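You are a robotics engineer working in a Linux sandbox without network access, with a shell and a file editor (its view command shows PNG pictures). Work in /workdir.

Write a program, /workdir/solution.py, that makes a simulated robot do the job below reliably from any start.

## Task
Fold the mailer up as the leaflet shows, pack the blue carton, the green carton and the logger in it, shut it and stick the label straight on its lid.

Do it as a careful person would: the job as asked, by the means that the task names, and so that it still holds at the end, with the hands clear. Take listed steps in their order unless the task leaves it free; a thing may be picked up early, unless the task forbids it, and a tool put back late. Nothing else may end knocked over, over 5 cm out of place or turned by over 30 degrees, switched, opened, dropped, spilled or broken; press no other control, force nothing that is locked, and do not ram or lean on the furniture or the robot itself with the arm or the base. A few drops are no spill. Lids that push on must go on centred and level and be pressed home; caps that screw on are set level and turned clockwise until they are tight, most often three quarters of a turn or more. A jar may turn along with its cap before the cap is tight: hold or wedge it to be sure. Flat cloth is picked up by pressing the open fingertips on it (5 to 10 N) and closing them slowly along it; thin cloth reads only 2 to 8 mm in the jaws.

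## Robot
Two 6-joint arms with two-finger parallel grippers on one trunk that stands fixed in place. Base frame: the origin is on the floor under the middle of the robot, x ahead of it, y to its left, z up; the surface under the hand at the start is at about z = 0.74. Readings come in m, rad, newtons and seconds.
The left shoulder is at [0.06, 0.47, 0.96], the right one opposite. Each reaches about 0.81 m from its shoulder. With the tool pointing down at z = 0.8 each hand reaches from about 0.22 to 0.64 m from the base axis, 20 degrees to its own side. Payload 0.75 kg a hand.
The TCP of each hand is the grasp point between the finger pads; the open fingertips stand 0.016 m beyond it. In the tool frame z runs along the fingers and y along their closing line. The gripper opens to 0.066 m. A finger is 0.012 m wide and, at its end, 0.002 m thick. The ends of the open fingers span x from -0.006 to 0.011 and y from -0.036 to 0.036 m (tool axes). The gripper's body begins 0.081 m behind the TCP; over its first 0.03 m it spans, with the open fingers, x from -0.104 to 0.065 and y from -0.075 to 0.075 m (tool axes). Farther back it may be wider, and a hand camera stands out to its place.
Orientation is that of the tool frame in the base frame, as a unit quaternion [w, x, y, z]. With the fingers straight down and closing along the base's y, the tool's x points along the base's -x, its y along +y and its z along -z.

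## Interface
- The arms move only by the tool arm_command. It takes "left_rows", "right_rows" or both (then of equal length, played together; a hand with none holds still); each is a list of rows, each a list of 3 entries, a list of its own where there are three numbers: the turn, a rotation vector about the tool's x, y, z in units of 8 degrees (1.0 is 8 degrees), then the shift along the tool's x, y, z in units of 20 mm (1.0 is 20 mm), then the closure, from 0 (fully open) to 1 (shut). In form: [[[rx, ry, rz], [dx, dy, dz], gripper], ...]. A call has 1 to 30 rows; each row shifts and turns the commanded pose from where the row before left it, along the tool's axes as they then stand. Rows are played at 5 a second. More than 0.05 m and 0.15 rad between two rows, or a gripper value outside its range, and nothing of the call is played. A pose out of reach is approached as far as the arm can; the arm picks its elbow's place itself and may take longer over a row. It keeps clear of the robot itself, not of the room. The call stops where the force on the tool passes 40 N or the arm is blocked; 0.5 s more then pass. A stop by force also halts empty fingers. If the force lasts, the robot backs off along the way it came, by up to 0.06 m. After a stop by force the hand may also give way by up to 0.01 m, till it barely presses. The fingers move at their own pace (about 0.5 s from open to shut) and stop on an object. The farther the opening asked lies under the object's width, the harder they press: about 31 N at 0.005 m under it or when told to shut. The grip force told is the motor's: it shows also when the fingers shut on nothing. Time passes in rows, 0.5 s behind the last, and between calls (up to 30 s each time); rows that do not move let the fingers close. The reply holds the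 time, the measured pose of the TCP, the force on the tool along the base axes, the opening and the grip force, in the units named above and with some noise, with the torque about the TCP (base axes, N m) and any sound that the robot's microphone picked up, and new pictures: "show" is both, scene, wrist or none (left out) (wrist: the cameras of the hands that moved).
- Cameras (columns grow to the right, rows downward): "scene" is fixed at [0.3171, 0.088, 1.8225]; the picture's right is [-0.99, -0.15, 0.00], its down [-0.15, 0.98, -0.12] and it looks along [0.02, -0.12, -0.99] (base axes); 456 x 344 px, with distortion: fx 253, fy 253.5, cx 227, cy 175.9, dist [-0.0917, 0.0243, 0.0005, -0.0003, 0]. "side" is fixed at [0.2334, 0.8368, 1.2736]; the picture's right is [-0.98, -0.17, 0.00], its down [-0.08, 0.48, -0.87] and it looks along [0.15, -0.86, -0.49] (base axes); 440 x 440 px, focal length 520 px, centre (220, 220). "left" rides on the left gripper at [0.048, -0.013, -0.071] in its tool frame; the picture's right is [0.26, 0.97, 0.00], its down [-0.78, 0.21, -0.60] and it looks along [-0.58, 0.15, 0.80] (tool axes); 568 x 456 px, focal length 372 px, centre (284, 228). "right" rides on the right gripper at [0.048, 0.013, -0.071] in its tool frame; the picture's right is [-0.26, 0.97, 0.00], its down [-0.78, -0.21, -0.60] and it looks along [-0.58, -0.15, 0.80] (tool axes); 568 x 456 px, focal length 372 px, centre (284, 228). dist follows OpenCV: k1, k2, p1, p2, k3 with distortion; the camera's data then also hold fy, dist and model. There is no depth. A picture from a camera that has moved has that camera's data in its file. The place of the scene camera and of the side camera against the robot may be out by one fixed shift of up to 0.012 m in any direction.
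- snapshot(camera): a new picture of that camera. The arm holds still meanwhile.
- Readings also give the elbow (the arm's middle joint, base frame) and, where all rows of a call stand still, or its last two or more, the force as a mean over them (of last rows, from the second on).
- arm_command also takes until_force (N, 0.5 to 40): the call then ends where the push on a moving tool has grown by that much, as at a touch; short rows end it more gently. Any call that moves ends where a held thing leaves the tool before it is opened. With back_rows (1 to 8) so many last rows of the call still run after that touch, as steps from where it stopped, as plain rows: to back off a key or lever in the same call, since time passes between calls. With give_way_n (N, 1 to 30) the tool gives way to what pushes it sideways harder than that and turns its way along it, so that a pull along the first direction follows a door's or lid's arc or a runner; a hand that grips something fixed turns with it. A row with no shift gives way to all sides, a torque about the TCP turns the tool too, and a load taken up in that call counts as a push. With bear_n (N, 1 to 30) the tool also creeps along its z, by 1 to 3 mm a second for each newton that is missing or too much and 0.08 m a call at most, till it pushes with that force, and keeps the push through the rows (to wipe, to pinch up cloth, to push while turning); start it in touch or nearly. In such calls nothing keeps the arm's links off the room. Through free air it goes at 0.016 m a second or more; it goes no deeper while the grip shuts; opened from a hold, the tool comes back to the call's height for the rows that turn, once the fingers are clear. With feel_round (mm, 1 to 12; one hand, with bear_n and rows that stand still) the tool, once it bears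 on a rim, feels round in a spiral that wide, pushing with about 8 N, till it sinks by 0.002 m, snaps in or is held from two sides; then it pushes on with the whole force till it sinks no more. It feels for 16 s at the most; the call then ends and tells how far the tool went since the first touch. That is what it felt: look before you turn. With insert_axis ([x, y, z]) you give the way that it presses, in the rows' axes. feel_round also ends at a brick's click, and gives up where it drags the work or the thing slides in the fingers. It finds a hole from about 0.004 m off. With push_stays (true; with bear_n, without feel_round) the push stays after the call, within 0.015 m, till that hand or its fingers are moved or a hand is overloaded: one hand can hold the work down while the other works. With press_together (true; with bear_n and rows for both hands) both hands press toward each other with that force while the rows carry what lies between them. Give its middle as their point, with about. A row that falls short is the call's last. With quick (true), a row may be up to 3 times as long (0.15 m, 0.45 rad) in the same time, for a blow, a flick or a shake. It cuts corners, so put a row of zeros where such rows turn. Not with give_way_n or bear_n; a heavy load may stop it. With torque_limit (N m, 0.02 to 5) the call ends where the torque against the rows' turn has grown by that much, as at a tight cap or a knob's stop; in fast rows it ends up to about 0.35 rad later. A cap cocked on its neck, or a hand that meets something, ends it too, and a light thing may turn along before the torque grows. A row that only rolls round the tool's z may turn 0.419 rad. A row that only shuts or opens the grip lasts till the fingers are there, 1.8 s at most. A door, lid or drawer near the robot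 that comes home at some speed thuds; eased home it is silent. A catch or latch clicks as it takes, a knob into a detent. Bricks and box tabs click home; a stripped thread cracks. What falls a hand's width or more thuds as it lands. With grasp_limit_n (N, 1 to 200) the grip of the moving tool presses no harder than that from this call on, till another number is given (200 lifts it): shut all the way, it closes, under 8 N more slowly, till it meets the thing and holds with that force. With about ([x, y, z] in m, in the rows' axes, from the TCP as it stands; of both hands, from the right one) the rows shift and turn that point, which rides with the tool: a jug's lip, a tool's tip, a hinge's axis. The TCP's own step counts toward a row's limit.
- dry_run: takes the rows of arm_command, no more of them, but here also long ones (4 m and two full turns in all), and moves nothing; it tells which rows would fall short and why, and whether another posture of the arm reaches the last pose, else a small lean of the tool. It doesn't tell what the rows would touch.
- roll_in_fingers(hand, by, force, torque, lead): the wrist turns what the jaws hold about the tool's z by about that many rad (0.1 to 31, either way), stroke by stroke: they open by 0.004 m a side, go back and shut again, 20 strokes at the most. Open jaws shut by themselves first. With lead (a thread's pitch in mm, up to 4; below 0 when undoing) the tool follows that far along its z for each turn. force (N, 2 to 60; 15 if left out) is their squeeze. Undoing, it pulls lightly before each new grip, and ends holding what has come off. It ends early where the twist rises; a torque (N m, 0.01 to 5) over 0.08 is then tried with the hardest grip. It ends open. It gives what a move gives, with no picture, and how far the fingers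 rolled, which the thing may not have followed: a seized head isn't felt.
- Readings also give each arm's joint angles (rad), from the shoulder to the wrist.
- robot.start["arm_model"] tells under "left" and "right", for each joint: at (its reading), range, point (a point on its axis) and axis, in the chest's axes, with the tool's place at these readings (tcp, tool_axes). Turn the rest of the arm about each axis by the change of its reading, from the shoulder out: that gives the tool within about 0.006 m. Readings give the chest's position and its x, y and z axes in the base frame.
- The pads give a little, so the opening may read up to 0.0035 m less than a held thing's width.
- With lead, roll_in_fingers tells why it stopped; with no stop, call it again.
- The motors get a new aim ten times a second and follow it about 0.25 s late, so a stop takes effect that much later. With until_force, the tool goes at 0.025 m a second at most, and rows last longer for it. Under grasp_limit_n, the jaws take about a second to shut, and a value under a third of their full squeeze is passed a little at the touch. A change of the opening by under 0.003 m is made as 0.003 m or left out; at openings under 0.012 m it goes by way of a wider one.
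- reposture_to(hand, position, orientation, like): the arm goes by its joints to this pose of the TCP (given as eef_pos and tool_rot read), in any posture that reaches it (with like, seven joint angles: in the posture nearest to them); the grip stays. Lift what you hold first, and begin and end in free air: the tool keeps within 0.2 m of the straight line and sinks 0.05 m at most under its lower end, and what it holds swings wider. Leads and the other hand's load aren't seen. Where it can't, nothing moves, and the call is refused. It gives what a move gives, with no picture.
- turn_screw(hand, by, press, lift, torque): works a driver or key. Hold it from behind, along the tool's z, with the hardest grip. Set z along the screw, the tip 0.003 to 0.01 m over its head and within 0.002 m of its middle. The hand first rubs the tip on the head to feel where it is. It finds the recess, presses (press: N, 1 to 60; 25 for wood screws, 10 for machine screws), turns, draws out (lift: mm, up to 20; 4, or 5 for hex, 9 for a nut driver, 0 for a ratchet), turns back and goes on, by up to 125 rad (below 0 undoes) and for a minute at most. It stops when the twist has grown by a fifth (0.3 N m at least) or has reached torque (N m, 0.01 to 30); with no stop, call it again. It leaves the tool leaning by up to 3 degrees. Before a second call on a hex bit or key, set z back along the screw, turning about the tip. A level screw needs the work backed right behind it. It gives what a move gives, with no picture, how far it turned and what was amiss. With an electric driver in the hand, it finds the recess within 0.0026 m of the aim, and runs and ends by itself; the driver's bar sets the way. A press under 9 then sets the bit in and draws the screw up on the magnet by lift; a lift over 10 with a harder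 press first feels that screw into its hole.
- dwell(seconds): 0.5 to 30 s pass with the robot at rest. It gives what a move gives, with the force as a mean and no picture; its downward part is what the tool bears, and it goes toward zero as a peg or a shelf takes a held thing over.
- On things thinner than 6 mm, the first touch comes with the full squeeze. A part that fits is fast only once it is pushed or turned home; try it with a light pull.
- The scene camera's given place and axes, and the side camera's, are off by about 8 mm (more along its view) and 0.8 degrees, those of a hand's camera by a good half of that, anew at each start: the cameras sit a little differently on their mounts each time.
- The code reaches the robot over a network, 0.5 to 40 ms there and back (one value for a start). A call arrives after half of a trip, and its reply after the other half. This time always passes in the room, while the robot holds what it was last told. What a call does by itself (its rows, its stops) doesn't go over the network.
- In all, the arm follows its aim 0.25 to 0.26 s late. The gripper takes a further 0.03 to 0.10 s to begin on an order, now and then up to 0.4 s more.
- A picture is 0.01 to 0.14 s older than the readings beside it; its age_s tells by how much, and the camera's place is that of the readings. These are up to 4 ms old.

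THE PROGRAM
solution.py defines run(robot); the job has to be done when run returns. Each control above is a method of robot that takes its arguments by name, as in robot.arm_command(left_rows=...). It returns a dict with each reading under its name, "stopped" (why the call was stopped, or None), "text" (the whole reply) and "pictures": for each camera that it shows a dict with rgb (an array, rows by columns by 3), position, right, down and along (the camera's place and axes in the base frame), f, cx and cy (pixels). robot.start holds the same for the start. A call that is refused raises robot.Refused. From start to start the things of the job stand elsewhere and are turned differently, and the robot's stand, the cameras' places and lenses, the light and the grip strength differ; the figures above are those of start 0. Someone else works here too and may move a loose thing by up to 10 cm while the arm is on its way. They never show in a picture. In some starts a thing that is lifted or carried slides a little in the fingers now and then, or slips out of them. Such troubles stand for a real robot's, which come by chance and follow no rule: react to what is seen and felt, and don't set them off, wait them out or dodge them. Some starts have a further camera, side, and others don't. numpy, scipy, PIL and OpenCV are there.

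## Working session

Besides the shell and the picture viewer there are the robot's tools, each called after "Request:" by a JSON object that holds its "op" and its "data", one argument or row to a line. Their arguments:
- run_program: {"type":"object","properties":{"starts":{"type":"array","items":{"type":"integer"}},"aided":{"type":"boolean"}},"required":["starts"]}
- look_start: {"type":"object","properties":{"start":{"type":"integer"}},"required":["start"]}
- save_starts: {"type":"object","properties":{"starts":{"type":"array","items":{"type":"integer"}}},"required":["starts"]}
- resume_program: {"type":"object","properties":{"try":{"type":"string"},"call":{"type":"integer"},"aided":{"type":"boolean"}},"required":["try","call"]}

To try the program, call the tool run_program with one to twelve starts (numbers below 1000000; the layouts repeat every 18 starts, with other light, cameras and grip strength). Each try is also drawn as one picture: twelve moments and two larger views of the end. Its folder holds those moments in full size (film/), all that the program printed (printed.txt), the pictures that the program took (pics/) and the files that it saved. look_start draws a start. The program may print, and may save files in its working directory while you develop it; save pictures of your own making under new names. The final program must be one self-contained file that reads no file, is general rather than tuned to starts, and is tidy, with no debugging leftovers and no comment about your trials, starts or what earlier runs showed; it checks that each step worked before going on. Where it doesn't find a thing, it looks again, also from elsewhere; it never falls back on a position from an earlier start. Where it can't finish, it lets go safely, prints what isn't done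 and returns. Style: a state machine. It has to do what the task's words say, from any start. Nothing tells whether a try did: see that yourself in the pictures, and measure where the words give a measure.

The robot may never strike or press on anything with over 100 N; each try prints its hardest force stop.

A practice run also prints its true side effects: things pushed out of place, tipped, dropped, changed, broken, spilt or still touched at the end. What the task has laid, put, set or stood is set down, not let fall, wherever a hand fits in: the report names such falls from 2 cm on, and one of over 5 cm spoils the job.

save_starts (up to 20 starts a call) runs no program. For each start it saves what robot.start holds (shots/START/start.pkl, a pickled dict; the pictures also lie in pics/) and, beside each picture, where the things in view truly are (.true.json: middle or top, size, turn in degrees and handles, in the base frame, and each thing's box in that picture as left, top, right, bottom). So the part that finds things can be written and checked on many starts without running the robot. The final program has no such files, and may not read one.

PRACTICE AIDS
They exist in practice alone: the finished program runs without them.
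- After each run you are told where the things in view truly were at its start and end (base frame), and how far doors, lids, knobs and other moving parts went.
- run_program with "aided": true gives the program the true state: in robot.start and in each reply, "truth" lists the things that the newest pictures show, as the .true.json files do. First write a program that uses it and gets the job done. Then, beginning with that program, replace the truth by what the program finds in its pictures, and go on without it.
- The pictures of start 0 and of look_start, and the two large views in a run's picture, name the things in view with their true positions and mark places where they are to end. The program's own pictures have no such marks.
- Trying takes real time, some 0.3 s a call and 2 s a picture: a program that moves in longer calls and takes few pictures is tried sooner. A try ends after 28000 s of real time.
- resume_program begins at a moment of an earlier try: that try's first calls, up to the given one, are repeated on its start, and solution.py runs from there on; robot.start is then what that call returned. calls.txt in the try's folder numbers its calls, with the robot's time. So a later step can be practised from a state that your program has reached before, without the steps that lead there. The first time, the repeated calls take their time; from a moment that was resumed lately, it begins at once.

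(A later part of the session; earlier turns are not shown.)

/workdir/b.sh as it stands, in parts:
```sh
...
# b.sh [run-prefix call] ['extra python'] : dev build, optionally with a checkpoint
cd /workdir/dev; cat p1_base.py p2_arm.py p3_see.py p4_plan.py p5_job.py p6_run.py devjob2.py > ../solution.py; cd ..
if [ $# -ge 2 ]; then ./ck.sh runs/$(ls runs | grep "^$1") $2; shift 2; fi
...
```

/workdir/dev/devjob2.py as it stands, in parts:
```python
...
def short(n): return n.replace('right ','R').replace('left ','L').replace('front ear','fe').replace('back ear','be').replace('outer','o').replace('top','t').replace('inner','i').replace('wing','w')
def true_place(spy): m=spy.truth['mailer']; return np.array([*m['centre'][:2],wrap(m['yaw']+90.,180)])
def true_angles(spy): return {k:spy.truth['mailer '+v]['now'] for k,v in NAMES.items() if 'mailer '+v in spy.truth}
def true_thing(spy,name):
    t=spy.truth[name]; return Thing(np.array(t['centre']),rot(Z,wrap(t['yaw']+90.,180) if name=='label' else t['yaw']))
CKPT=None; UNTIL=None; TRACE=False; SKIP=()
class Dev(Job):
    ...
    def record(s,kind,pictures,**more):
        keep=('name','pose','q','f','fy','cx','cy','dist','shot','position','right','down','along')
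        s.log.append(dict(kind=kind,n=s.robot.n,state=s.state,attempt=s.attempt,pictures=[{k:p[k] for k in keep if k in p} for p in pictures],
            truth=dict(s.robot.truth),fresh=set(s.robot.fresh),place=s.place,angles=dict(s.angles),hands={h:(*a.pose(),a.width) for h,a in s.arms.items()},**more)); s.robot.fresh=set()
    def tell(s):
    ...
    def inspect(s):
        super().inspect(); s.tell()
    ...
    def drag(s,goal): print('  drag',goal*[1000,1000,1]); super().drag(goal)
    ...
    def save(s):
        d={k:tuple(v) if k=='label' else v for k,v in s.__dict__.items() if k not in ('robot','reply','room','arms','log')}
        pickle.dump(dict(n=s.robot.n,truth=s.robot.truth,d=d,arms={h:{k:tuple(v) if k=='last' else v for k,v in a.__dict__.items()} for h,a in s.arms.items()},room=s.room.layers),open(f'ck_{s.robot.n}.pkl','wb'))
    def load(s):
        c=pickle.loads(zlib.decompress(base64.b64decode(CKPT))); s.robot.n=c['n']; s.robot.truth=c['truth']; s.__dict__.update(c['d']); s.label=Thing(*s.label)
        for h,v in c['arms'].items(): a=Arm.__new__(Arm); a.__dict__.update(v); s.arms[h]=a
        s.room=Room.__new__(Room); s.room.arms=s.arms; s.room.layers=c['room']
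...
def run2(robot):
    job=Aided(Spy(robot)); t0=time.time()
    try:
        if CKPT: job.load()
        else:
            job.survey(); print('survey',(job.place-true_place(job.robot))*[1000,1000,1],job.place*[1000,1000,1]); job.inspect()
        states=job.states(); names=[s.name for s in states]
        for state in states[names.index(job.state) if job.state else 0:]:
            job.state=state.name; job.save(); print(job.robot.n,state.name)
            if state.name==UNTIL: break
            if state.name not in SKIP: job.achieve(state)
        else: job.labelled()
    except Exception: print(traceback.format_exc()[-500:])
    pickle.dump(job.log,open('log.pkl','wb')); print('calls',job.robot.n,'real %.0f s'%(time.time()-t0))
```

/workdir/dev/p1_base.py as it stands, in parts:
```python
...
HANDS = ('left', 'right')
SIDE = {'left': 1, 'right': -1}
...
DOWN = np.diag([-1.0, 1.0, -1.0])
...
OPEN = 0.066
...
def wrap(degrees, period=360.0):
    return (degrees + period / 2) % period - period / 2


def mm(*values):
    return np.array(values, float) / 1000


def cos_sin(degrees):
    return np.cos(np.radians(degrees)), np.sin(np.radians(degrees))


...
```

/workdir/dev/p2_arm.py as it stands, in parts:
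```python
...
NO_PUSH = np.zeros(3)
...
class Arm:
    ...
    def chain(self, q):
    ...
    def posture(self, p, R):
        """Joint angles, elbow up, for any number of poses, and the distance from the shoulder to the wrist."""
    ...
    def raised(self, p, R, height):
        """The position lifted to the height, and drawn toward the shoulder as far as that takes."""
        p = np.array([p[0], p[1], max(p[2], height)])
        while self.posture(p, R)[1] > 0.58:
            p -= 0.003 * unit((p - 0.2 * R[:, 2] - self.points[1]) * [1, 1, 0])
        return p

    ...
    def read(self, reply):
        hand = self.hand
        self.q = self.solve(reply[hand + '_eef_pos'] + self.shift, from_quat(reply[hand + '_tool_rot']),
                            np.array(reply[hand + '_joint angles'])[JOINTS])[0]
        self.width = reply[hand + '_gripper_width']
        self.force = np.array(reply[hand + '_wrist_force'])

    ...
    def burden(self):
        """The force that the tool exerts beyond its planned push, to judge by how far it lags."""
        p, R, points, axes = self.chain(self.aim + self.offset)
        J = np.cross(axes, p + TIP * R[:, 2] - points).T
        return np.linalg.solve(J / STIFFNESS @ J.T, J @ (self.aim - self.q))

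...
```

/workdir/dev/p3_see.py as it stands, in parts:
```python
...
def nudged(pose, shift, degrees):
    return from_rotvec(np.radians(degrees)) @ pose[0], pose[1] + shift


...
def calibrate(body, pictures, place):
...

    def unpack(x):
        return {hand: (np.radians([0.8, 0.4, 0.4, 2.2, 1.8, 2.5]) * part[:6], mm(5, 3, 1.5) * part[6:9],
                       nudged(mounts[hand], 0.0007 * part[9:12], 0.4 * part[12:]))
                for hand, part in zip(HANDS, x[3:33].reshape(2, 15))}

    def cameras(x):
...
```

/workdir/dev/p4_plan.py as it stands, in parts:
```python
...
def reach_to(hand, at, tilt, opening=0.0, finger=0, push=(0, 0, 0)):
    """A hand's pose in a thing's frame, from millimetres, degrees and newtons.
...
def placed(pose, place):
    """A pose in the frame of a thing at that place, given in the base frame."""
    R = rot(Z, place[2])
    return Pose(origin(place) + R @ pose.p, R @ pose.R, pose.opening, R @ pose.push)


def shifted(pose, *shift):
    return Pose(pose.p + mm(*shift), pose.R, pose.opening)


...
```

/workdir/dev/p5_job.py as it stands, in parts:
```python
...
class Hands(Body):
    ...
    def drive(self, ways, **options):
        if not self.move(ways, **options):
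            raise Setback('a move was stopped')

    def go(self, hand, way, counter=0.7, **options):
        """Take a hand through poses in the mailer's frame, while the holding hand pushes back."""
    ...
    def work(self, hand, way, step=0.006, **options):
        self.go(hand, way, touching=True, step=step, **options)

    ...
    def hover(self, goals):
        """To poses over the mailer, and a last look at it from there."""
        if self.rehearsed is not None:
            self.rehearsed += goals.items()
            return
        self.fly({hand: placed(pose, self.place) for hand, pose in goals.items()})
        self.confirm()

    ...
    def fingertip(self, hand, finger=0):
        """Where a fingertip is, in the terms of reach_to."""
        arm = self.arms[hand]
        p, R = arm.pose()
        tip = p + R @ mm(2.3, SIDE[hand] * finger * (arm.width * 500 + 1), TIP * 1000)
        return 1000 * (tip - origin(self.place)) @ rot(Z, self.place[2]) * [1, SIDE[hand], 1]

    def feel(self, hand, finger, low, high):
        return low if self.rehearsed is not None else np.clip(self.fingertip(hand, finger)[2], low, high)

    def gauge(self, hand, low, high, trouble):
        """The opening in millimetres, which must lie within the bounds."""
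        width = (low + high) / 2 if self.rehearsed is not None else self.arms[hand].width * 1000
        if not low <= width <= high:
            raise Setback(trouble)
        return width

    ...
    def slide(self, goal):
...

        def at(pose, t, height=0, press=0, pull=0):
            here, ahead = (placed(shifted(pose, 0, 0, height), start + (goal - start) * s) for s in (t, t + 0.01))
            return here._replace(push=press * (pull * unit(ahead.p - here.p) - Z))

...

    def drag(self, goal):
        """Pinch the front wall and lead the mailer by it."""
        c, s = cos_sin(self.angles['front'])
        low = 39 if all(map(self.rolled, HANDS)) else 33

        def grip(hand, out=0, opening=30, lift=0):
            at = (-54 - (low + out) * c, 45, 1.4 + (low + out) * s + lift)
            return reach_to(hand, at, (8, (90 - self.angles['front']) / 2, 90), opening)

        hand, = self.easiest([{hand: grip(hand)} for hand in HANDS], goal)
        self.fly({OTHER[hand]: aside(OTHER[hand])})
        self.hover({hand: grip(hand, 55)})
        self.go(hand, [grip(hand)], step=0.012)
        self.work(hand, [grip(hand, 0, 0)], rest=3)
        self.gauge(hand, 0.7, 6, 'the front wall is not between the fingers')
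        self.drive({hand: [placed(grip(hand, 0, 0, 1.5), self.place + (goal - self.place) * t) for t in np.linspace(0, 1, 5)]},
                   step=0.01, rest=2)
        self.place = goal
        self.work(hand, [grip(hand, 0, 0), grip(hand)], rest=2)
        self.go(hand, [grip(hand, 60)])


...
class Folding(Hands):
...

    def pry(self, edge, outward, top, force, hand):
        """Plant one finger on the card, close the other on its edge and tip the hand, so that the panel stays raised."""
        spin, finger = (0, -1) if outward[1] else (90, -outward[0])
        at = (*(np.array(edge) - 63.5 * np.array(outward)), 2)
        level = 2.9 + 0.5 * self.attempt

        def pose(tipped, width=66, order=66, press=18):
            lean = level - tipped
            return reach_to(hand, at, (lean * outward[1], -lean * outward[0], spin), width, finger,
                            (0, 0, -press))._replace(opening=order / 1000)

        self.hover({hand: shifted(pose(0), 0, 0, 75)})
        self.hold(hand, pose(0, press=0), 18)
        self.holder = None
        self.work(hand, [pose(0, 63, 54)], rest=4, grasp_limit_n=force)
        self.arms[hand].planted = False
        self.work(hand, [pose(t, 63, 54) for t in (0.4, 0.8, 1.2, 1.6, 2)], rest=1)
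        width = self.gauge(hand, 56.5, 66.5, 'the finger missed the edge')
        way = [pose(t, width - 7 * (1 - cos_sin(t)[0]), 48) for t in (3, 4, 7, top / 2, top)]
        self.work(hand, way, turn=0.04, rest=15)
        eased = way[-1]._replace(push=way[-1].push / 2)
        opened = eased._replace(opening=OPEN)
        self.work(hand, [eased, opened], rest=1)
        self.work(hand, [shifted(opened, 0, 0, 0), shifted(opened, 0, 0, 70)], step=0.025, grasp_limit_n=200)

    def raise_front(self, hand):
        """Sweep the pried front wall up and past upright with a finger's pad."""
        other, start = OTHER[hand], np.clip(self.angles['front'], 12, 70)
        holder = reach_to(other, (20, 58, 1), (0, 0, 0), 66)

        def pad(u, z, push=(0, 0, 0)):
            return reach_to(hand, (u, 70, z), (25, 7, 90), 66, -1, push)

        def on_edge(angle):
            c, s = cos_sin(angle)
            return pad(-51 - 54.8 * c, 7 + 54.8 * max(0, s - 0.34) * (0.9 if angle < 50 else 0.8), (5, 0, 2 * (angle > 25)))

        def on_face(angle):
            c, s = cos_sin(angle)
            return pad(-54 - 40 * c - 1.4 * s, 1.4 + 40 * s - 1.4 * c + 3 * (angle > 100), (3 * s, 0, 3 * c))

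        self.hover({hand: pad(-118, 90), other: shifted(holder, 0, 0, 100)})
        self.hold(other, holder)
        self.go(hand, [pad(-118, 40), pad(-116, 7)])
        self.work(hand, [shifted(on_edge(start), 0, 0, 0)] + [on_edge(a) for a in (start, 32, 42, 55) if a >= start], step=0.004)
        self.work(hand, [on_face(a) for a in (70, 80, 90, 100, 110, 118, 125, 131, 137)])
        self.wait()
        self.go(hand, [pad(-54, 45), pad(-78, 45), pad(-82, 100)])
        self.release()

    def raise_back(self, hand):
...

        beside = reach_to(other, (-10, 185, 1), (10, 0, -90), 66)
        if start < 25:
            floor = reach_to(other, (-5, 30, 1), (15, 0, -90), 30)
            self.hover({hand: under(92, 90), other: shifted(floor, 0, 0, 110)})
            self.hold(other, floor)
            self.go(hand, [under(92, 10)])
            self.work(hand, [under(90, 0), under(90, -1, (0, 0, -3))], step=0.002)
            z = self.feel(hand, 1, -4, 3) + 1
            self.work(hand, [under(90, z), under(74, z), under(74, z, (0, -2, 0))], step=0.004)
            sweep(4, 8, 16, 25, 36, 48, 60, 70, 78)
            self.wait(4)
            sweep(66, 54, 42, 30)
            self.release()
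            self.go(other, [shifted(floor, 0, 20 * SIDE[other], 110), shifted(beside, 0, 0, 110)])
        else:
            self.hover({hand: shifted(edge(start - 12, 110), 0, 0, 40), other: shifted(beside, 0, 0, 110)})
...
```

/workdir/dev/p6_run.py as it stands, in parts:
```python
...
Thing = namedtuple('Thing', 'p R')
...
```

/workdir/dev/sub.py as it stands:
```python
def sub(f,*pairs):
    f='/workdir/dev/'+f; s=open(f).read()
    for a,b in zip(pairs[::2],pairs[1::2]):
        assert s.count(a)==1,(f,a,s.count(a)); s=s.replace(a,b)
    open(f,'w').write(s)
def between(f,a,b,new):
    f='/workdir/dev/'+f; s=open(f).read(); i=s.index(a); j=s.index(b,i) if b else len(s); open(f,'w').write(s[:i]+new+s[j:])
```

```bash
cd /workdir/dev; python3 - <<'E'
exec(open('sub.py').read())
sub('p3_see.py',"""    def unpack(x):
        return {hand: (np.radians([0.8, 0.4, 0.4, 2.2, 1.8, 2.5]) * part[:6], mm(5, 3, 1.5) * part[6:9],
                       nudged(mounts[hand], 0.0007 * part[9:12], 0.4 * part[12:]))
                for hand, part in zip(HANDS, x[3:33].reshape(2, 15))}
""","""    middle = {hand: mm(450, SIDE[hand] * 300, 900) for hand in HANDS}     # where the readings are truest
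    postures = {hand: arm.posture(middle[hand], DOWN)[0] for hand, arm in body.arms.items()}

    def unpack(x):
        arms = {}
        for (hand, arm), part in zip(body.arms.items(), x[3:33].reshape(2, 15)):
            offset = np.radians([0.8, 0.4, 0.4, 2.2, 1.8, 2.5]) * part[:6]
            shift = mm(2, 2.7, 1.2) * part[6:9] + middle[hand] - arm.chain(postures[hand] + offset)[0]
            arms[hand] = (offset, shift, nudged(mounts[hand], 0.0007 * part[9:12], 0.4 * part[12:]))
        return arms
""")
between('p5_job.py','    def pry(self','    def raise_front','''    def pry(self, edge, outward, top, force, hand):
        """Plant one finger on the card, close the other on its edge and tip the hand, so that the panel stays raised."""
        spin, finger = (0, -1) if outward[1] else (90, -outward[0])
        at = (*(np.array(edge) - 61 * np.array(outward)), 2.8)

        def pose(lean, width=66, order=66, press=18):
            return reach_to(hand, at, (lean * outward[1], -lean * outward[0], spin), width, finger,
                            (0, 0, -press))._replace(opening=order / 1000)

        def heights():
            return self.feel(hand, finger), self.feel(hand, -finger)

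        def tell(what):
            if self.rehearsed is None:
                a, b = self.fingertip(hand, finger), self.fingertip(hand, -finger)
                print('     ', what, a - at, 'outer z %.1f' % b[2], 'lean %.2f' % np.degrees(np.arcsin((a[2] - b[2]) / np.linalg.norm(a - b))), 'w %.1f' % (self.arms[hand].width * 1000), self.arms[hand].force, self.arms[hand].burden())

        self.hover({hand: shifted(pose(0), 0, 0, 75)})
        self.go(hand, [shifted(pose(5.5), 0, 0, 14)])
        self.work(hand, [shifted(pose(5.5), 0, 0, 3.7), shifted(pose(5.5), 0, 0, 3.7)._replace(push=-12 * Z)], step=0.004)
        tell('table')
        table = heights()[1]
        self.work(hand, [shifted(pose(5.5), 0, 0, 6), shifted(pose(0), 0, 0, 4), pose(0, press=0), pose(0, press=12)], step=0.004)
        tell('card')
        step = np.clip(heights()[0] - table, 1.8, 3.8) if self.rehearsed is None else 2.8
        level = np.degrees(step / 68) - 0.3
        bias = -0.5
        for _ in range(2):
            self.work(hand, [pose(level + bias)], rest=1)
            tell('level %.2f' % level)
            if self.rehearsed is None:
                bias += level - np.degrees(np.subtract(*heights()) / 68)
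        level += bias
        self.work(hand, [pose(level, 63, 60), pose(level, 60.5, 52)], rest=4, grasp_limit_n=force)
        tell('closed')
        width = self.gauge(hand, 55, 66.5, 'the finger missed the edge')
        way = [pose(level - t, width - 7 * (1 - cos_sin(t)[0]), 46) for t in (1, 2, 3, 4, 7, top / 2, top)]
        self.work(hand, way[:4], turn=0.04)
        tell('4')
        self.work(hand, way[4:], turn=0.04, rest=15)
        tell('top')
        eased = way[-1]._replace(push=way[-1].push / 2)
        opened = eased._replace(opening=OPEN)
        self.work(hand, [eased, opened], rest=1)
        self.work(hand, [shifted(opened, 0, 0, 0), shifted(opened, 0, 0, 70)], step=0.025, grasp_limit_n=200)

''')
sub('p5_job.py',"""    def feel(self, hand, finger, low, high):
        return low if self.rehearsed is not None else np.clip(self.fingertip(hand, finger)[2], low, high)
""","""    def feel(self, hand, finger):
        return 0 if self.rehearsed is not None else self.fingertip(hand, finger)[2]
""","z = self.feel(hand, 1, -4, 3) + 1","z = np.clip(self.feel(hand, 1), -4, 3) + 1")
between('p5_job.py','        def at(pose, t, height=0','    def drag(self','''        def at(hand, t, height=0, push=NO_PUSH):
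            return placed(shifted(poses[hand], 0, 0, height), start + (goal - start) * t)._replace(push=push)

        pushes = {hand: -force * Z for hand in HANDS}
        self.drive({hand: [at(hand, 0, 11)] for hand in HANDS})
        self.drive({hand: [at(hand, 0), at(hand, 0, 0, pushes[hand])] for hand in HANDS}, step=0.004, touching=True)
        way = max(np.linalg.norm(at(hand, 1).p - at(hand, 0).p) for hand in HANDS)
        for t in [*np.linspace(0, 1, 2 + int(way / 0.012))[1:], 1, 1]:
            self.drive({hand: [at(hand, t, 0, pushes[hand])] for hand in HANDS}, step=0.006, touching=True)
            print('      slide %.2f' % t, *[(1000 * (arm.last[0] - arm.pose()[0]), pushes[hand], arm.force) for hand, arm in self.arms.items()])
            for hand, arm in self.arms.items():
                pull = (pushes[hand] + 0.8 * arm.burden()) * [1, 1, 0]
                pushes[hand] = pull * min(1, 1.2 * force / np.linalg.norm(pull)) - force * Z
        self.place = goal
        self.drive({hand: [at(hand, 1, 0, -force * Z), at(hand, 1), at(hand, 1, 70)] for hand in HANDS}, touching=True)

''')
sub('devjob2.py',"def true_place(spy): m=spy.truth['mailer']; return np.array([*m['centre'][:2],wrap(m['yaw']+90.,180)])","GAUGE=np.zeros(3)\ndef true_place(spy): m=spy.truth['mailer']; return np.array([*m['centre'][:2],wrap(m['yaw']+90.,180)])+GAUGE",
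"return Thing(np.array(t['centre']),rot","return Thing(np.array(t['centre'])+GAUGE,rot",
"job.place*[1000,1000,1]); job.inspect()","job.place*[1000,1000,1]); GAUGE[:2]=(job.place-true_place(job.robot))[:2]; job.inspect()",
"pickle.dump(dict(n=s.robot.n,","pickle.dump(dict(gauge=GAUGE,n=s.robot.n,","s.robot.n=c['n'];","s.robot.n=c['n']; GAUGE[:]=c['gauge'];",
"hands={h:(*a.pose(),a.width) for h,a in s.arms.items()},","hands={h:(*a.pose(),a.width) for h,a in s.arms.items()},gauge=GAUGE.copy(),")
E
python3 t35.py | sed 's/array//g' | cut -c1-32; cd ..; ./b.sh "UNTIL='raise the front wall'; TAIL=1"; python3 dev/mock2.py 1 2>&1 | grep -v '^  *slide [01]\|^      ' | cut -c1-200 | tail
```

```text
068_start0 [-0.7 -1.4 -0.1] (([ 
068_start1 [ 1.6 -0.6 -0.7] (([-
068_start3 [0.3 0.2 0.3] (([-0.3
068_start5 [0.1 0.4 0.3] (([ 0. 
068_start8 [ 0.4 -2.2 -0.4] (([ 
068_start9 [ 0.6  0.4 -0.1] (([-
068_start10 [0.8 0.3 0.2] (([-0.
068_start12 [ 0.3 -0.8  0.3] (([
066_start17 [-0.5  3.3  0.5] (([
start 1 [327.  29. -38.]
 s:pry left side  [33  2  0]      slide 0.17 (array([ 3.6, -5.5,  2.9]), array([ -0.,  -0., -11.]), array([0., 0., 0.])) (array([ 3.8,  8.5, 13.4]), array([ -0.,  -0., -11.]), array([0., 0., 0.]))
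 s:pry front wall [38  2  0]      slide 0.20 (array([ 6.4, -5.9, 14.3]), array([ -0.,  -0., -11.]), array([0., 0., 0.])) (array([ 6.7,  6.9, 16.2]), array([ -0.,  -0., -11.]), array([0., 0., 0.]))
 s:raise front wa [ 38   2 -20]      slide 0.20 (array([ 7.9, -5.8, 18.5]), array([ -0.,  -0., -11.]), array([0., 0., 0.])) (array([7.4, 3.6, 5.8]), array([ -0.,  -0., -11.]), array([0., 0., 0.]))
 d:pry tuck flap [ 33  -8 -20]      table [ -8.4  10.7 -19.1] outer z -25.0 lean 7.36 w 66.0 [0. 0. 0.] [-0.1  0.  15.5]
 d:fold left back e [37 -6  0] d:fold right back  [42 -4  0] d:raise right side [44  0  0] d:roll left inner  [46 -6  0] d:roll right inner [46 -1 10] d:pack logger [43  4  0] d:fold left wing i [42  
   431 calls 4073 rows 22 s
```

Request:
{"op": "run_program", "data": {
  "starts": [0,1,5,8,9,10,12],
  "aided": true
}}

```text
start 0: the program ran to its end; ended at 222 s after 142 calls; force stops 2, the hardest at 40 N; side effects: none; picture: runs/069_start0/film.png
truly, at the start (base frame, m): mailer middle [0.334, -0.028, 0.741], turned -114.0 degrees; blue carton middle [0.273, 0.338, 0.763], turned 86.0 degrees; mailer inside top [0.338, -0.03, 0.743], turned -114.0 degrees; green carton middle [0.348, 0.332, 0.758], turned 86.0 degrees; logger middle [0.419, 0.327, 0.757], turned 86.0 degrees; label middle [0.395, -0.325, 0.815], turned -70.0 degrees; mailer front wall middle [0.26, 0.005, 0.741], turned to 0.0 degrees (shut 90.0, open 0.0); mailer right outer wall middle [0.283, -0.141, 0.741], turned to -0.0 degrees (shut 90.0, open 0.0); mailer right front ear middle [0.213, -0.102, 0.741], turned to -0.0 degrees (shut 90.0, open 0.0); mailer right wall top middle [0.271, -0.169, 0.741], turned to 0.0 degrees (shut 90.0, open 0.0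); mailer back wall middle [0.408, -0.062, 0.741], turned to -0.0 degrees (shut 90.0, open 0.0); mailer left front ear middle [0.308, 0.11, 0.741], turned to -0.0 degrees (shut 90.0, open 0.0); mailer right back ear middle [0.36, -0.167, 0.741], turned to 0.0 degrees (shut 90.0, open 0.0); mailer right inner wall middle [0.258, -0.197, 0.741], turned to 0.0 degrees (shut 90.0, open 0.0); mailer left inner wall middle [0.409, 0.14, 0.741], turned to 0.0 degrees (shut 90.0, open 0.0); mailer left wall top middle [0.397, 0.112, 0.741], turned to 0.0 degrees (shut 90.0, open 0.0)
truly, at the end (base frame, m): mailer middle [0.381, 0.001, 0.742], turned -90.0 degrees; blue carton middle [0.273, 0.338, 0.763], turned 86.0 degrees; mailer inside top [0.385, 0.001, 0.743], turned -90.0 degrees; green carton middle [0.348, 0.332, 0.758], turned 86.0 degrees; logger middle [0.419, 0.327, 0.757], turned 86.0 degrees; label middle [0.395, -0.325, 0.815], turned -70.0 degrees; mailer right inner wall middle [0.383, -0.183, 0.748], turned to 13.7 degrees (shut 90.0, open 0.0); mailer right front ear middle [0.303, -0.115, 0.749], turned to 0.4 degrees (shut 90.0, open 0.0); mailer left inner wall middle [0.38, 0.185, 0.749], turned to 14.6 degrees (shut 90.0, open 0.0); mailer left front ear middle [0.301, 0.117, 0.749], turned to 0.5 degrees (shut 90.0, open 0.0); mailer right wall top middle [0.382, -0.153, 0.742], turned to 0.1 degrees (shut 90.0, open 0.0); mailer left wall top middle [0.38, 0.156, 0.742], turned to 0.2 degrees (shut 90.0, open 0.0); mailer right outer wall middle [0.382, -0.122, 0.742], turned to 0.2 degrees (shut 90.0, open 0.0); label feeder middle [0.431, -0.312, 0.777], turned -70.0 degrees; mailer left outer wall middle [0.38, 0.125, 0.742], turned to 0.3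 degrees (shut 90.0, open 0.0); sample board middle [0.348, 0.332, 0.744], turned 86.0 degrees
truly, parts that move: mailer front wall turns from 90 (shut) to 0 (open) degrees: 0 at the start, 0 to 37 on the way, 16 at the end; mailer right outer wall turns from 90 (shut) to 0 (open) degrees: -0 at the start, -0.2 to 0.6 on the way, 0.2 at the end; mailer right front ear turns from 90 (shut) to 0 (open) degrees: -0 at the start, -0 to 0.4 on the way, 0.4 at the end; mailer right wall top turns from 90 (shut) to 0 (open) degrees: 0 at the start, 0 to 7.2 on the way, 0.1 at the end; mailer back wall turns from 90 (shut) to 0 (open) degrees: -0 at the start, -0 to 0.1 on the way, -0 at the end; mailer left front ear turns from 90 (shut) to 0 (open) degrees: -0 at the start, -0 to 0.5 on the way, 0.5 at the end; mailer right back ear turns from 90 (shut) to 0 (open) degrees: 0 at the start, 0 to 0.9 on the way, 0.8 at the end; mailer right inner wall turns from 90 (shut) to 0 (open) degrees: 0 at the start, 0 to 34.4 on the way, 13.7 at the end
calls 142 real 354 s

start 1: the program ran to its end; ended at 187 s after 117 calls; force stops 0; side effects: none; picture: runs/069_start1/film.png
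truly, at the start (base frame, m): mailer middle [0.327, 0.029, 0.741], turned -128.0 degrees; blue carton middle [0.304, 0.342, 0.763], turned 98.0 degrees; mailer inside top [0.33, 0.026, 0.743], turned -128.0 degrees; green carton middle [0.378, 0.353, 0.758], turned 98.0 degrees; logger middle [0.449, 0.364, 0.757], turned 98.0 degrees; label middle [0.306, -0.38, 0.815], turned -72.0 degrees; sample board middle [0.378, 0.353, 0.744], turned 98.0 degrees; mailer back wall middle [0.391, -0.022, 0.741], turned to -0.0 degrees (shut 90.0, open 0.0); mailer right back ear middle [0.317, -0.112, 0.741], turned to 0.0 degrees (shut 90.0, open 0.0); mailer right outer wall middle [0.25, -0.068, 0.741], turned to -0.0 degrees (shut 90.0, open 0.0); mailer lid middle [0.453, -0.072, 0.741], turned to -0.0 degrees (shut 90.0, open 0.0); mailer right lid wing middle [0.389, -0.154, 0.741], turned to 0.0 degrees (shut 90.0, open 0.0); mailer right wall top middle [0.231, -0.092, 0.741], turned to 0.0 degrees (shut 90.0, open 0.0); mailer front wall middle [0.263, 0.079, 0.741], turned to 0.0 degrees (shut 90.0, open 0.0); mailer left inner wall middle [0.442, 0.173, 0.741], turned to 0.0 degrees (shut 90.0, open 0.0); mailer right inner wall middle [0.212, -0.116, 0.741], turned to 0.0 degrees (shut 90.0, open 0.0)
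truly, at the end (base frame, m): mailer middle [0.381, 0.027, 0.742], turned -91.0 degrees; blue carton middle [0.304, 0.342, 0.763], turned 98.0 degrees; mailer inside top [0.385, 0.027, 0.743], turned -91.0 degrees; green carton middle [0.378, 0.353, 0.758], turned 98.0 degrees; logger middle [0.449, 0.364, 0.757], turned 98.0 degrees; label middle [0.306, -0.38, 0.815], turned -72.0 degrees; mailer left front ear middle [0.304, 0.143, 0.749], turned to 0.0 degrees (shut 90.0, open 0.0); mailer left inner wall middle [0.383, 0.21, 0.748], turned to 13.5 degrees (shut 90.0, open 0.0); mailer right inner wall middle [0.379, -0.157, 0.75], turned to 15.9 degrees (shut 90.0, open 0.0); mailer right front ear middle [0.301, -0.089, 0.749], turned to 0.0 degrees (shut 90.0, open 0.0); mailer left wall top middle [0.383, 0.181, 0.742], turned to 0.2 degrees (shut 90.0, open 0.0); mailer right wall top middle [0.38, -0.128, 0.742], turned to 0.7 degrees (shut 90.0, open 0.0); mailer left outer wall middle [0.383, 0.15, 0.742], turned to 0.2 degrees (shut 90.0, open 0.0); mailer right outer wall middle [0.38, -0.097, 0.742], turned to 0.1 degrees (shut 90.0, open 0.0); sample board middle [0.378, 0.353, 0.744], turned 98.0 degrees; label feeder middle [0.342, -0.368, 0.777], turned -72.0 degrees
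truly, parts that move: mailer back wall turns from 90 (shut) to 0 (open) degrees: -0 at the start, -0.1 to 0.1 on the way, -0.1 at the end; mailer right back ear turns from 90 (shut) to 0 (open) degrees: 0 at the start, 0 to 0.3 on the way, 0.3 at the end; mailer right outer wall turns from 90 (shut) to 0 (open) degrees: -0 at the start, -0.2 to 0.3 on the way, 0.1 at the end; mailer lid turns from 90 (shut) to 0 (open) degrees: -0 at the start, -0 to 0.2 on the way, 0.2 at the end; mailer right lid wing turns from 90 (shut) to 0 (open) degrees: 0 at the start, 0 to 0.2 on the way, 0.2 at the end; mailer right wall top turns from 90 (shut) to 0 (open) degrees: 0 at the start, 0 to 5.2 on the way, 0.7 at the end; mailer front wall turns from 90 (shut) to 0 (open) degrees: 0 at the start, 0 to 39 on the way, 17.3 at the end; mailer left inner wall turns from 90 (shut) to 0 (open) degrees: 0 at the start, 0 to 34 on the way, 13.5 at the end
calls 117 real 335 s

start 5: the program ran to its end; ended at 190 s after 116 calls; force stops 0; side effects: none; picture: runs/069_start5/film.png
truly, at the start (base frame, m): mailer middle [0.283, 0.015, 0.741], turned -90.0 degrees; blue carton middle [0.377, 0.322, 0.763], turned -94.0 degrees; mailer inside top [0.287, 0.015, 0.743], turned -90.0 degrees; green carton middle [0.303, 0.328, 0.758], turned -94.0 degrees; logger middle [0.231, 0.334, 0.757], turned -94.0 degrees; label middle [0.35, -0.379, 0.815], turned -61.0 degrees; mailer right back ear middle [0.363, -0.101, 0.741], turned to 0.0 degrees (shut 90.0, open 0.0); mailer back wall middle [0.364, 0.015, 0.741], turned to -0.0 degrees (shut 90.0, open 0.0); mailer right outer wall middle [0.283, -0.109, 0.741], turned to -0.0 degrees (shut 90.0, open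 0.0); mailer right lid wing middle [0.445, -0.089, 0.741], turned to 0.0 degrees (shut 90.0, open 0.0); mailer right wall top middle [0.283, -0.14, 0.741], turned to 0.0 degrees (shut 90.0, open 0.0); mailer lid middle [0.444, 0.016, 0.741], turned to -0.0 degrees (shut 90.0, open 0.0); mailer right inner wall middle [0.284, -0.17, 0.741], turned to 0.0 degrees (shut 90.0, open 0.0); mailer right front ear middle [0.203, -0.102, 0.741], turned to -0.0 degrees (shut 90.0, open 0.0); mailer front wall middle [0.201, 0.014, 0.741], turned to 0.0 degrees (shut 90.0, open 0.0); sample board middle [0.303, 0.328, 0.744], turned -94.0 degrees
truly, at the end (base frame, m): mailer middle [0.389, 0.007, 0.742], turned -89.0 degrees; blue carton middle [0.377, 0.322, 0.763], turned -94.0 degrees; mailer inside top [0.393, 0.007, 0.743], turned -89.0 degrees; green carton middle [0.303, 0.328, 0.758], turned -94.0 degrees; logger middle [0.231, 0.334, 0.757], turned -94.0 degrees; label middle [0.35, -0.379, 0.815], turned -61.0 degrees; mailer right inner wall middle [0.391, -0.177, 0.749], turned to 13.8 degrees (shut 90.0, open 0.0); mailer left inner wall middle [0.387, 0.191, 0.749], turned to 14.4 degrees (shut 90.0, open 0.0); mailer right front ear middle [0.311, -0.11, 0.749], turned to 0.2 degrees (shut 90.0, open 0.0); mailer left front ear middle [0.309, 0.122, 0.749], turned to 0.1 degrees (shut 90.0, open 0.0); mailer right wall top middle [0.391, -0.147, 0.742], turned to 0.7 degrees (shut 90.0, open 0.0); mailer left wall top middle [0.388, 0.161, 0.742], turned to 0.4 degrees (shut 90.0, open 0.0); mailer right outer wall middle [0.39, -0.116, 0.742], turned to 0.1 degrees (shut 90.0, open 0.0); sample board middle [0.303, 0.328, 0.744], turned -94.0 degrees;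 mailer left outer wall middle [0.388, 0.131, 0.742], turned to 0.2 degrees (shut 90.0, open 0.0); label feeder middle [0.383, -0.361, 0.777], turned -61.0 degrees
truly, parts that move: mailer right back ear turns from 90 (shut) to 0 (open) degrees: 0 at the start, 0 to 0.3 on the way, 0.3 at the end; mailer back wall turns from 90 (shut) to 0 (open) degrees: -0 at the start, -0.1 to 0.1 on the way, -0.1 at the end; mailer right outer wall turns from 90 (shut) to 0 (open) degrees: -0 at the start, -0.2 to 0.2 on the way, 0.1 at the end; mailer right lid wing turns from 90 (shut) to 0 (open) degrees: 0 at the start, 0 to 0.4 on the way, 0.4 at the end; mailer right wall top turns from 90 (shut) to 0 (open) degrees: 0 at the start, 0 to 6.9 on the way, 0.7 at the end; mailer lid turns from 90 (shut) to 0 (open) degrees: -0 at the start, -0 to 0.6 on the way, 0.2 at the end; mailer right inner wall turns from 90 (shut) to 0 (open) degrees: 0 at the start, 0 to 34.7 on the way, 13.8 at the end; mailer right front ear turns from 90 (shut) to 0 (open) degrees: -0 at the start, -0 to 0.2 on the way, 0.2 at the end
calls 116 real 322 s

start 8: the program ran to its end; ended at 194 s after 121 calls; force stops 0; side effects: none; picture: runs/069_start8/film.png
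truly, at the start (base frame, m): mailer middle [0.273, 0.053, 0.741], turned -121.0 degrees; blue carton middle [0.412, 0.4, 0.763], turned -69.0 degrees; mailer inside top [0.277, 0.051, 0.743], turned -121.0 degrees; green carton middle [0.342, 0.373, 0.758], turned -69.0 degrees; logger middle [0.275, 0.347, 0.757], turned -69.0 degrees; label middle [0.293, -0.31, 0.815], turned -89.0 degrees; sample board middle [0.342, 0.373, 0.744], turned -69.0 degrees; mailer left inner wall middle [0.369, 0.211, 0.741], turned to 0.0 degrees (shut 90.0, open 0.0); mailer left wall top middle [0.353, 0.185, 0.741], turned to 0.0 degrees (shut 90.0, open 0.0); mailer back wall middle [0.343, 0.01, 0.741], turned to -0.0 degrees (shut 90.0, open 0.0); mailer left front ear middle [0.265, 0.193, 0.741], turned to -0.0 degrees (shut 90.0, open 0.0); mailer right outer wall middle [0.209, -0.053, 0.741], turned to -0.0 degrees (shut 90.0, open 0.0); mailer front wall middle [0.204, 0.095, 0.741], turned to 0.0 degrees (shut 90.0, open 0.0); mailer right back ear middle [0.282, -0.088, 0.741], turned to 0.0 degrees (shut 90.0, open 0.0); mailer left outer wall middle [0.337, 0.158, 0.741], turned to -0.0 degrees (shut 90.0, open 0.0); mailer right wall top middle [0.193, -0.079, 0.741], turned to 0.0 degrees (shut 90.0, open 0.0)
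truly, at the end (base frame, m): mailer middle [0.368, 0.036, 0.742], turned -111.0 degrees; blue carton middle [0.412, 0.4, 0.763], turned -69.0 degrees; mailer inside top [0.372, 0.034, 0.743], turned -111.0 degrees; green carton middle [0.342, 0.373, 0.758], turned -69.0 degrees; logger middle [0.275, 0.347, 0.757], turned -69.0 degrees; label middle [0.293, -0.31, 0.815], turned -89.0 degrees; mailer left front ear middle [0.335, 0.172, 0.75], turned to 0.5 degrees (shut 90.0, open 0.0); mailer right inner wall middle [0.303, -0.136, 0.749], turned to 15.3 degrees (shut 90.0, open 0.0); mailer left inner wall middle [0.432, 0.208, 0.749], turned to 15.9 degrees (shut 90.0, open 0.0); mailer right wall top middle [0.314, -0.109, 0.742], turned to 0.1 degrees (shut 90.0, open 0.0); mailer left wall top middle [0.422, 0.18, 0.742], turned to 0.1 degrees (shut 90.0, open 0.0); mailer left outer wall middle [0.411, 0.151, 0.742], turned to 0.3 degrees (shut 90.0, open 0.0); label feeder middle [0.331, -0.309, 0.777], turned -89.0 degrees; mailer right front ear middle [0.253, -0.045, 0.75], turned to 0.1 degrees (shut 90.0, open 0.0); mailer right outer wall middle [0.324, -0.08, 0.742], turned to 0.1 degrees (shut 90.0, open 0.0); sample board middle [0.342, 0.373, 0.744], turned -69.0 degrees
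truly, parts that move: mailer left inner wall turns from 90 (shut) to 0 (open) degrees: 0 at the start, 0 to 38.5 on the way, 15.9 at the end; mailer left wall top turns from 90 (shut) to 0 (open) degrees: 0 at the start, 0 to 4.6 on the way, 0.1 at the end; mailer back wall turns from 90 (shut) to 0 (open) degrees: -0 at the start, -0 to 0.1 on the way, -0 at the end; mailer left front ear turns from 90 (shut) to 0 (open) degrees: -0 at the start, -0 to 0.6 on the way, 0.5 at the end; mailer right outer wall turns from 90 (shut) to 0 (open) degrees: -0 at the start, -0.2 to 0.1 on the way, 0.1 at the end; mailer front wall turns from 90 (shut) to 0 (open) degrees: 0 at the start, 0 to 40.6 on the way, 18.6 at the end; mailer right back ear turns from 90 (shut) to 0 (open) degrees: 0 at the start, 0 to 0.3 on the way, 0.3 at the end; mailer left outer wall turns from 90 (shut) to 0 (open) degrees: -0 at the start, -0.2 to 0.3 on the way, 0.3 at the end
calls 121 real 326 s

start 9: the program ran to its end; ended at 193 s after 118 calls; force stops 0; side effects: none; picture: runs/069_start9/film.png
truly, at the start (base frame, m): mailer middle [0.372, 0.025, 0.741], turned -102.0 degrees; blue carton middle [0.514, 0.404, 0.763], turned -105.0 degrees; mailer inside top [0.376, 0.024, 0.743], turned -102.0 degrees; green carton middle [0.442, 0.423, 0.758], turned -105.0 degrees; logger middle [0.372, 0.442, 0.757], turned -105.0 degrees; label middle [0.361, -0.253, 0.815], turned -118.0 degrees; mailer front wall middle [0.293, 0.042, 0.741], turned to 0.0 degrees (shut 90.0, open 0.0); sample board middle [0.442, 0.423, 0.744], turned -105.0 degrees; mailer right front ear middle [0.27, -0.072, 0.741], turned to -0.0 degrees (shut 90.0, open 0.0); mailer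 left inner wall middle [0.411, 0.206, 0.741], turned to 0.0 degrees (shut 90.0, open 0.0); mailer right outer wall middle [0.347, -0.096, 0.741], turned to -0.0 degrees (shut 90.0, open 0.0); mailer left wall top middle [0.405, 0.176, 0.741], turned to 0.0 degrees (shut 90.0, open 0.0); mailer right wall top middle [0.34, -0.126, 0.741], turned to 0.0 degrees (shut 90.0, open 0.0); mailer left outer wall middle [0.398, 0.146, 0.741], turned to -0.0 degrees (shut 90.0, open 0.0); mailer left front ear middle [0.318, 0.155, 0.741], turned to -0.0 degrees (shut 90.0, open 0.0); mailer back wall middle [0.452, 0.008, 0.741], turned to -0.0 degrees (shut 90.0, open 0.0)
truly, at the end (base frame, m): mailer middle [0.386, 0.097, 0.742], turned -93.0 degrees; blue carton middle [0.514, 0.404, 0.763], turned -105.0 degrees; mailer inside top [0.39, 0.097, 0.743], turned -93.0 degrees; green carton middle [0.442, 0.423, 0.758], turned -105.0 degrees; logger middle [0.372, 0.442, 0.757], turned -105.0 degrees; label middle [0.361, -0.253, 0.815], turned -118.0 degrees; mailer right inner wall middle [0.378, -0.086, 0.749], turned to 15.0 degrees (shut 90.0, open 0.0); mailer right front ear middle [0.302, -0.015, 0.75], turned to 0.3 degrees (shut 90.0, open 0.0); mailer right wall top middle [0.379, -0.057, 0.742], turned to 0.5 degrees (shut 90.0, open 0.0); mailer left front ear middle [0.313, 0.216, 0.75], turned to 0.3 degrees (shut 90.0, open 0.0); mailer right outer wall middle [0.381, -0.026, 0.742], turned to 0.2 degrees (shut 90.0, open 0.0); mailer left inner wall middle [0.394, 0.281, 0.748], turned to 13.9 degrees (shut 90.0, open 0.0); mailer left wall top middle [0.393, 0.251, 0.742], turned to 0.1 degrees (shut 90.0, open 0.0); mailer left outer wall middle [0.391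, 0.22, 0.742], turned to 0.2 degrees (shut 90.0, open 0.0); label feeder middle [0.395, -0.271, 0.777], turned -118.0 degrees; mailer right back ear middle [0.461, -0.022, 0.742], turned to 0.8 degrees (shut 90.0, open 0.0)
truly, parts that move: mailer front wall turns from 90 (shut) to 0 (open) degrees: 0 at the start, 0 to 42.4 on the way, 19.6 at the end; mailer right front ear turns from 90 (shut) to 0 (open) degrees: -0 at the start, -0 to 0.3 on the way, 0.3 at the end; mailer left inner wall turns from 90 (shut) to 0 (open) degrees: 0 at the start, 0 to 34.5 on the way, 13.9 at the end; mailer right outer wall turns from 90 (shut) to 0 (open) degrees: -0 at the start, -0.2 to 0.8 on the way, 0.2 at the end; mailer left wall top turns from 90 (shut) to 0 (open) degrees: 0 at the start, 0 to 7.9 on the way, 0.1 at the end; mailer right wall top turns from 90 (shut) to 0 (open) degrees: 0 at the start, 0 to 5.9 on the way, 0.5 at the end; mailer left outer wall turns from 90 (shut) to 0 (open) degrees: -0 at the start, -0.2 to 0.6 on the way, 0.2 at the end; mailer left front ear turns from 90 (shut) to 0 (open) degrees: -0 at the start, -0 to 0.3 on the way, 0.3 at the end
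calls 118 real 354 s

start 10: the program ran to its end; ended at 209 s after 136 calls; force stops 0; side effects: none; picture: runs/069_start10/film.png
truly, at the start (base frame, m): mailer middle [0.258, 0.022, 0.741], turned -75.0 degrees; blue carton middle [0.256, 0.35, 0.763], turned 116.0 degrees; mailer inside top [0.262, 0.023, 0.743], turned -75.0 degrees; green carton middle [0.324, 0.382, 0.758], turned 116.0 degrees; logger middle [0.389, 0.413, 0.757], turned 116.0 degrees; label middle [0.335, -0.298, 0.815], turned -75.0 degrees; mailer back wall middle [0.337, 0.044, 0.741], turned to -0.0 degrees (shut 90.0, open 0.0); mailer right outer wall middle [0.29, -0.097, 0.741], turned to -0.0 degrees (shut 90.0, open 0.0); mailer right back ear middle [0.366, -0.069, 0.741], turned to 0.0 degrees (shut 90.0, open 0.0); mailer front wall middle [0.18, 0.001, 0.741], turned to 0.0 degrees (shut 90.0, open 0.0); mailer right wall top middle [0.299, -0.127, 0.741], turned to 0.0 degrees (shut 90.0, open 0.0); mailer lid middle [0.414, 0.065, 0.741], turned to -0.0 degrees (shut 90.0, open 0.0); mailer right front ear middle [0.211, -0.111, 0.741], turned to -0.0 degrees (shut 90.0, open 0.0); mailer left outer wall middle [0.226, 0.142, 0.741], turned to -0.0 degrees (shut 90.0, open 0.0); mailer left back ear middle [0.305, 0.155, 0.741], turned to 0.0 degrees (shut 90.0, open 0.0); mailer right lid wing middle [0.442, -0.036, 0.741], turned to 0.0 degrees (shut 90.0, open 0.0)
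truly, at the end (base frame, m): mailer middle [0.386, 0.056, 0.742], turned -89.0 degrees; blue carton middle [0.256, 0.35, 0.763], turned 116.0 degrees; mailer inside top [0.39, 0.056, 0.743], turned -89.0 degrees; green carton middle [0.324, 0.382, 0.758], turned 116.0 degrees; logger middle [0.389, 0.413, 0.757], turned 116.0 degrees; label middle [0.335, -0.298, 0.815], turned -75.0 degrees; mailer right inner wall middle [0.388, -0.127, 0.749], turned to 15.1 degrees (shut 90.0, open 0.0); mailer right front ear middle [0.308, -0.061, 0.75], turned to 0.1 degrees (shut 90.0, open 0.0); mailer left inner wall middle [0.384, 0.24, 0.749], turned to 15.3 degrees (shut 90.0, open 0.0); mailer left front ear middle [0.306, 0.171, 0.75], turned to 0.1 degrees (shut 90.0, open 0.0); mailer right wall top middle [0.388, -0.098, 0.742], turned to 0.8 degrees (shut 90.0, open 0.0); label feeder middle [0.372, -0.288, 0.777], turned -75.0 degrees; mailer left wall top middle [0.384, 0.211, 0.742], turned to 0.5 degrees (shut 90.0, open 0.0); mailer right outer wall middle [0.387, -0.067, 0.742], turned to 0.2 degrees (shut 90.0, open 0.0); mailer left outer wall middle [0.385, 0.18, 0.742], turned to 0.1 degrees (shut 90.0, open 0.0); sample board middle [0.324, 0.382, 0.744], turned 116.0 degrees
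truly, parts that move: mailer back wall turns from 90 (shut) to 0 (open) degrees: -0 at the start, -0.1 to 0.1 on the way, -0 at the end; mailer right outer wall turns from 90 (shut) to 0 (open) degrees: -0 at the start, -0.2 to 0.2 on the way, 0.2 at the end; mailer right back ear turns from 90 (shut) to 0 (open) degrees: 0 at the start, 0 to 0.3 on the way, 0.3 at the end; mailer front wall turns from 90 (shut) to 0 (open) degrees: 0 at the start, 0 to 40.1 on the way, 18.1 at the end; mailer right wall top turns from 90 (shut) to 0 (open) degrees: 0 at the start, 0 to 5.8 on the way, 0.8 at the end; mailer lid turns from 90 (shut) to 0 (open) degrees: -0 at the start, -0 to 0.2 on the way, 0.2 at the end; mailer right front ear turns from 90 (shut) to 0 (open) degrees: -0 at the start, -0 to 0.1 on the way, 0.1 at the end; mailer left outer wall turns from 90 (shut) to 0 (open) degrees: -0 at the start, -0.2 to 0.2 on the way, 0.1 at the end
calls 136 real 384 s

start 12: the program ran to its end; ended at 191 s after 114 calls; force stops 0; side effects: none; picture: runs/069_start12/film.png
truly, at the start (base frame, m): mailer middle [0.333, 0.111, 0.741], turned -89.0 degrees; blue carton middle [0.468, 0.421, 0.763], turned -97.0 degrees; mailer inside top [0.337, 0.111, 0.743], turned -89.0 degrees; green carton middle [0.394, 0.43, 0.758], turned -97.0 degrees; logger middle [0.322, 0.439, 0.757], turned -97.0 degrees; label middle [0.388, -0.255, 0.815], turned -101.0 degrees; mailer right front ear middle [0.255, -0.006, 0.741], turned to -0.0 degrees (shut 90.0, open 0.0); mailer right outer wall middle [0.335, -0.012, 0.741], turned to -0.0 degrees (shut 90.0, open 0.0); mailer right wall top middle [0.336, -0.043, 0.741], turned to 0.0 degrees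 (shut 90.0, open 0.0); mailer front wall middle [0.252, 0.11, 0.741], turned to -0.0 degrees (shut 90.0, open 0.0); mailer right inner wall middle [0.336, -0.073, 0.741], turned to 0.0 degrees (shut 90.0, open 0.0); mailer right back ear middle [0.415, -0.003, 0.741], turned to 0.0 degrees (shut 90.0, open 0.0); mailer back wall middle [0.415, 0.113, 0.741], turned to -0.0 degrees (shut 90.0, open 0.0); sample board middle [0.394, 0.43, 0.744], turned -97.0 degrees; mailer left front ear middle [0.251, 0.226, 0.741], turned to -0.0 degrees (shut 90.0, open 0.0); mailer right lid wing middle [0.497, 0.01, 0.741], turned to 0.0 degrees (shut 90.0, open 0.0)
truly, at the end (base frame, m): mailer middle [0.391, 0.092, 0.742], turned -92.0 degrees; blue carton middle [0.468, 0.421, 0.763], turned -97.0 degrees; mailer inside top [0.395, 0.092, 0.743], turned -92.0 degrees; green carton middle [0.394, 0.43, 0.758], turned -97.0 degrees; logger middle [0.322, 0.439, 0.757], turned -97.0 degrees; label middle [0.388, -0.255, 0.815], turned -101.0 degrees; mailer left front ear middle [0.316, 0.211, 0.75], turned to 0.1 degrees (shut 90.0, open 0.0); mailer left inner wall middle [0.397, 0.276, 0.748], turned to 13.8 degrees (shut 90.0, open 0.0); mailer right inner wall middle [0.385, -0.091, 0.75], turned to 15.7 degrees (shut 90.0, open 0.0); mailer right front ear middle [0.309, -0.021, 0.75], turned to 0.2 degrees (shut 90.0, open 0.0); mailer left wall top middle [0.396, 0.247, 0.742], turned to 0.2 degrees (shut 90.0, open 0.0); mailer right wall top middle [0.386, -0.062, 0.742], turned to 0.3 degrees (shut 90.0, open 0.0); mailer left outer wall middle [0.395, 0.216, 0.742], turned to 0.0 degrees (shut 90.0, open 0.0); mailer right outer wall middle [0.387, -0.031,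 0.742], turned to 0.4 degrees (shut 90.0, open 0.0); sample board middle [0.394, 0.43, 0.744], turned -97.0 degrees; label feeder middle [0.425, -0.263, 0.777], turned -101.0 degrees
truly, parts that move: mailer right front ear turns from 90 (shut) to 0 (open) degrees: -0 at the start, -0 to 0.2 on the way, 0.2 at the end; mailer right outer wall turns from 90 (shut) to 0 (open) degrees: -0 at the start, -0.2 to 0.4 on the way, 0.4 at the end; mailer right wall top turns from 90 (shut) to 0 (open) degrees: 0 at the start, 0 to 5.8 on the way, 0.3 at the end; mailer front wall turns from 90 (shut) to 0 (open) degrees: -0 at the start, -0 to 41.1 on the way, 18.7 at the end; mailer right inner wall turns from 90 (shut) to 0 (open) degrees: 0 at the start, 0 to 36.8 on the way, 15.7 at the end; mailer right back ear turns from 90 (shut) to 0 (open) degrees: 0 at the start, 0 to 0.4 on the way, 0.4 at the end; mailer back wall turns from 90 (shut) to 0 (open) degrees: -0 at the start, -0.1 to 0.1 on the way, -0.1 at the end; mailer left front ear turns from 90 (shut) to 0 (open) degrees: -0 at the start, -0 to 0.1 on the way, 0.1 at the end
calls 114 real 348 s
```

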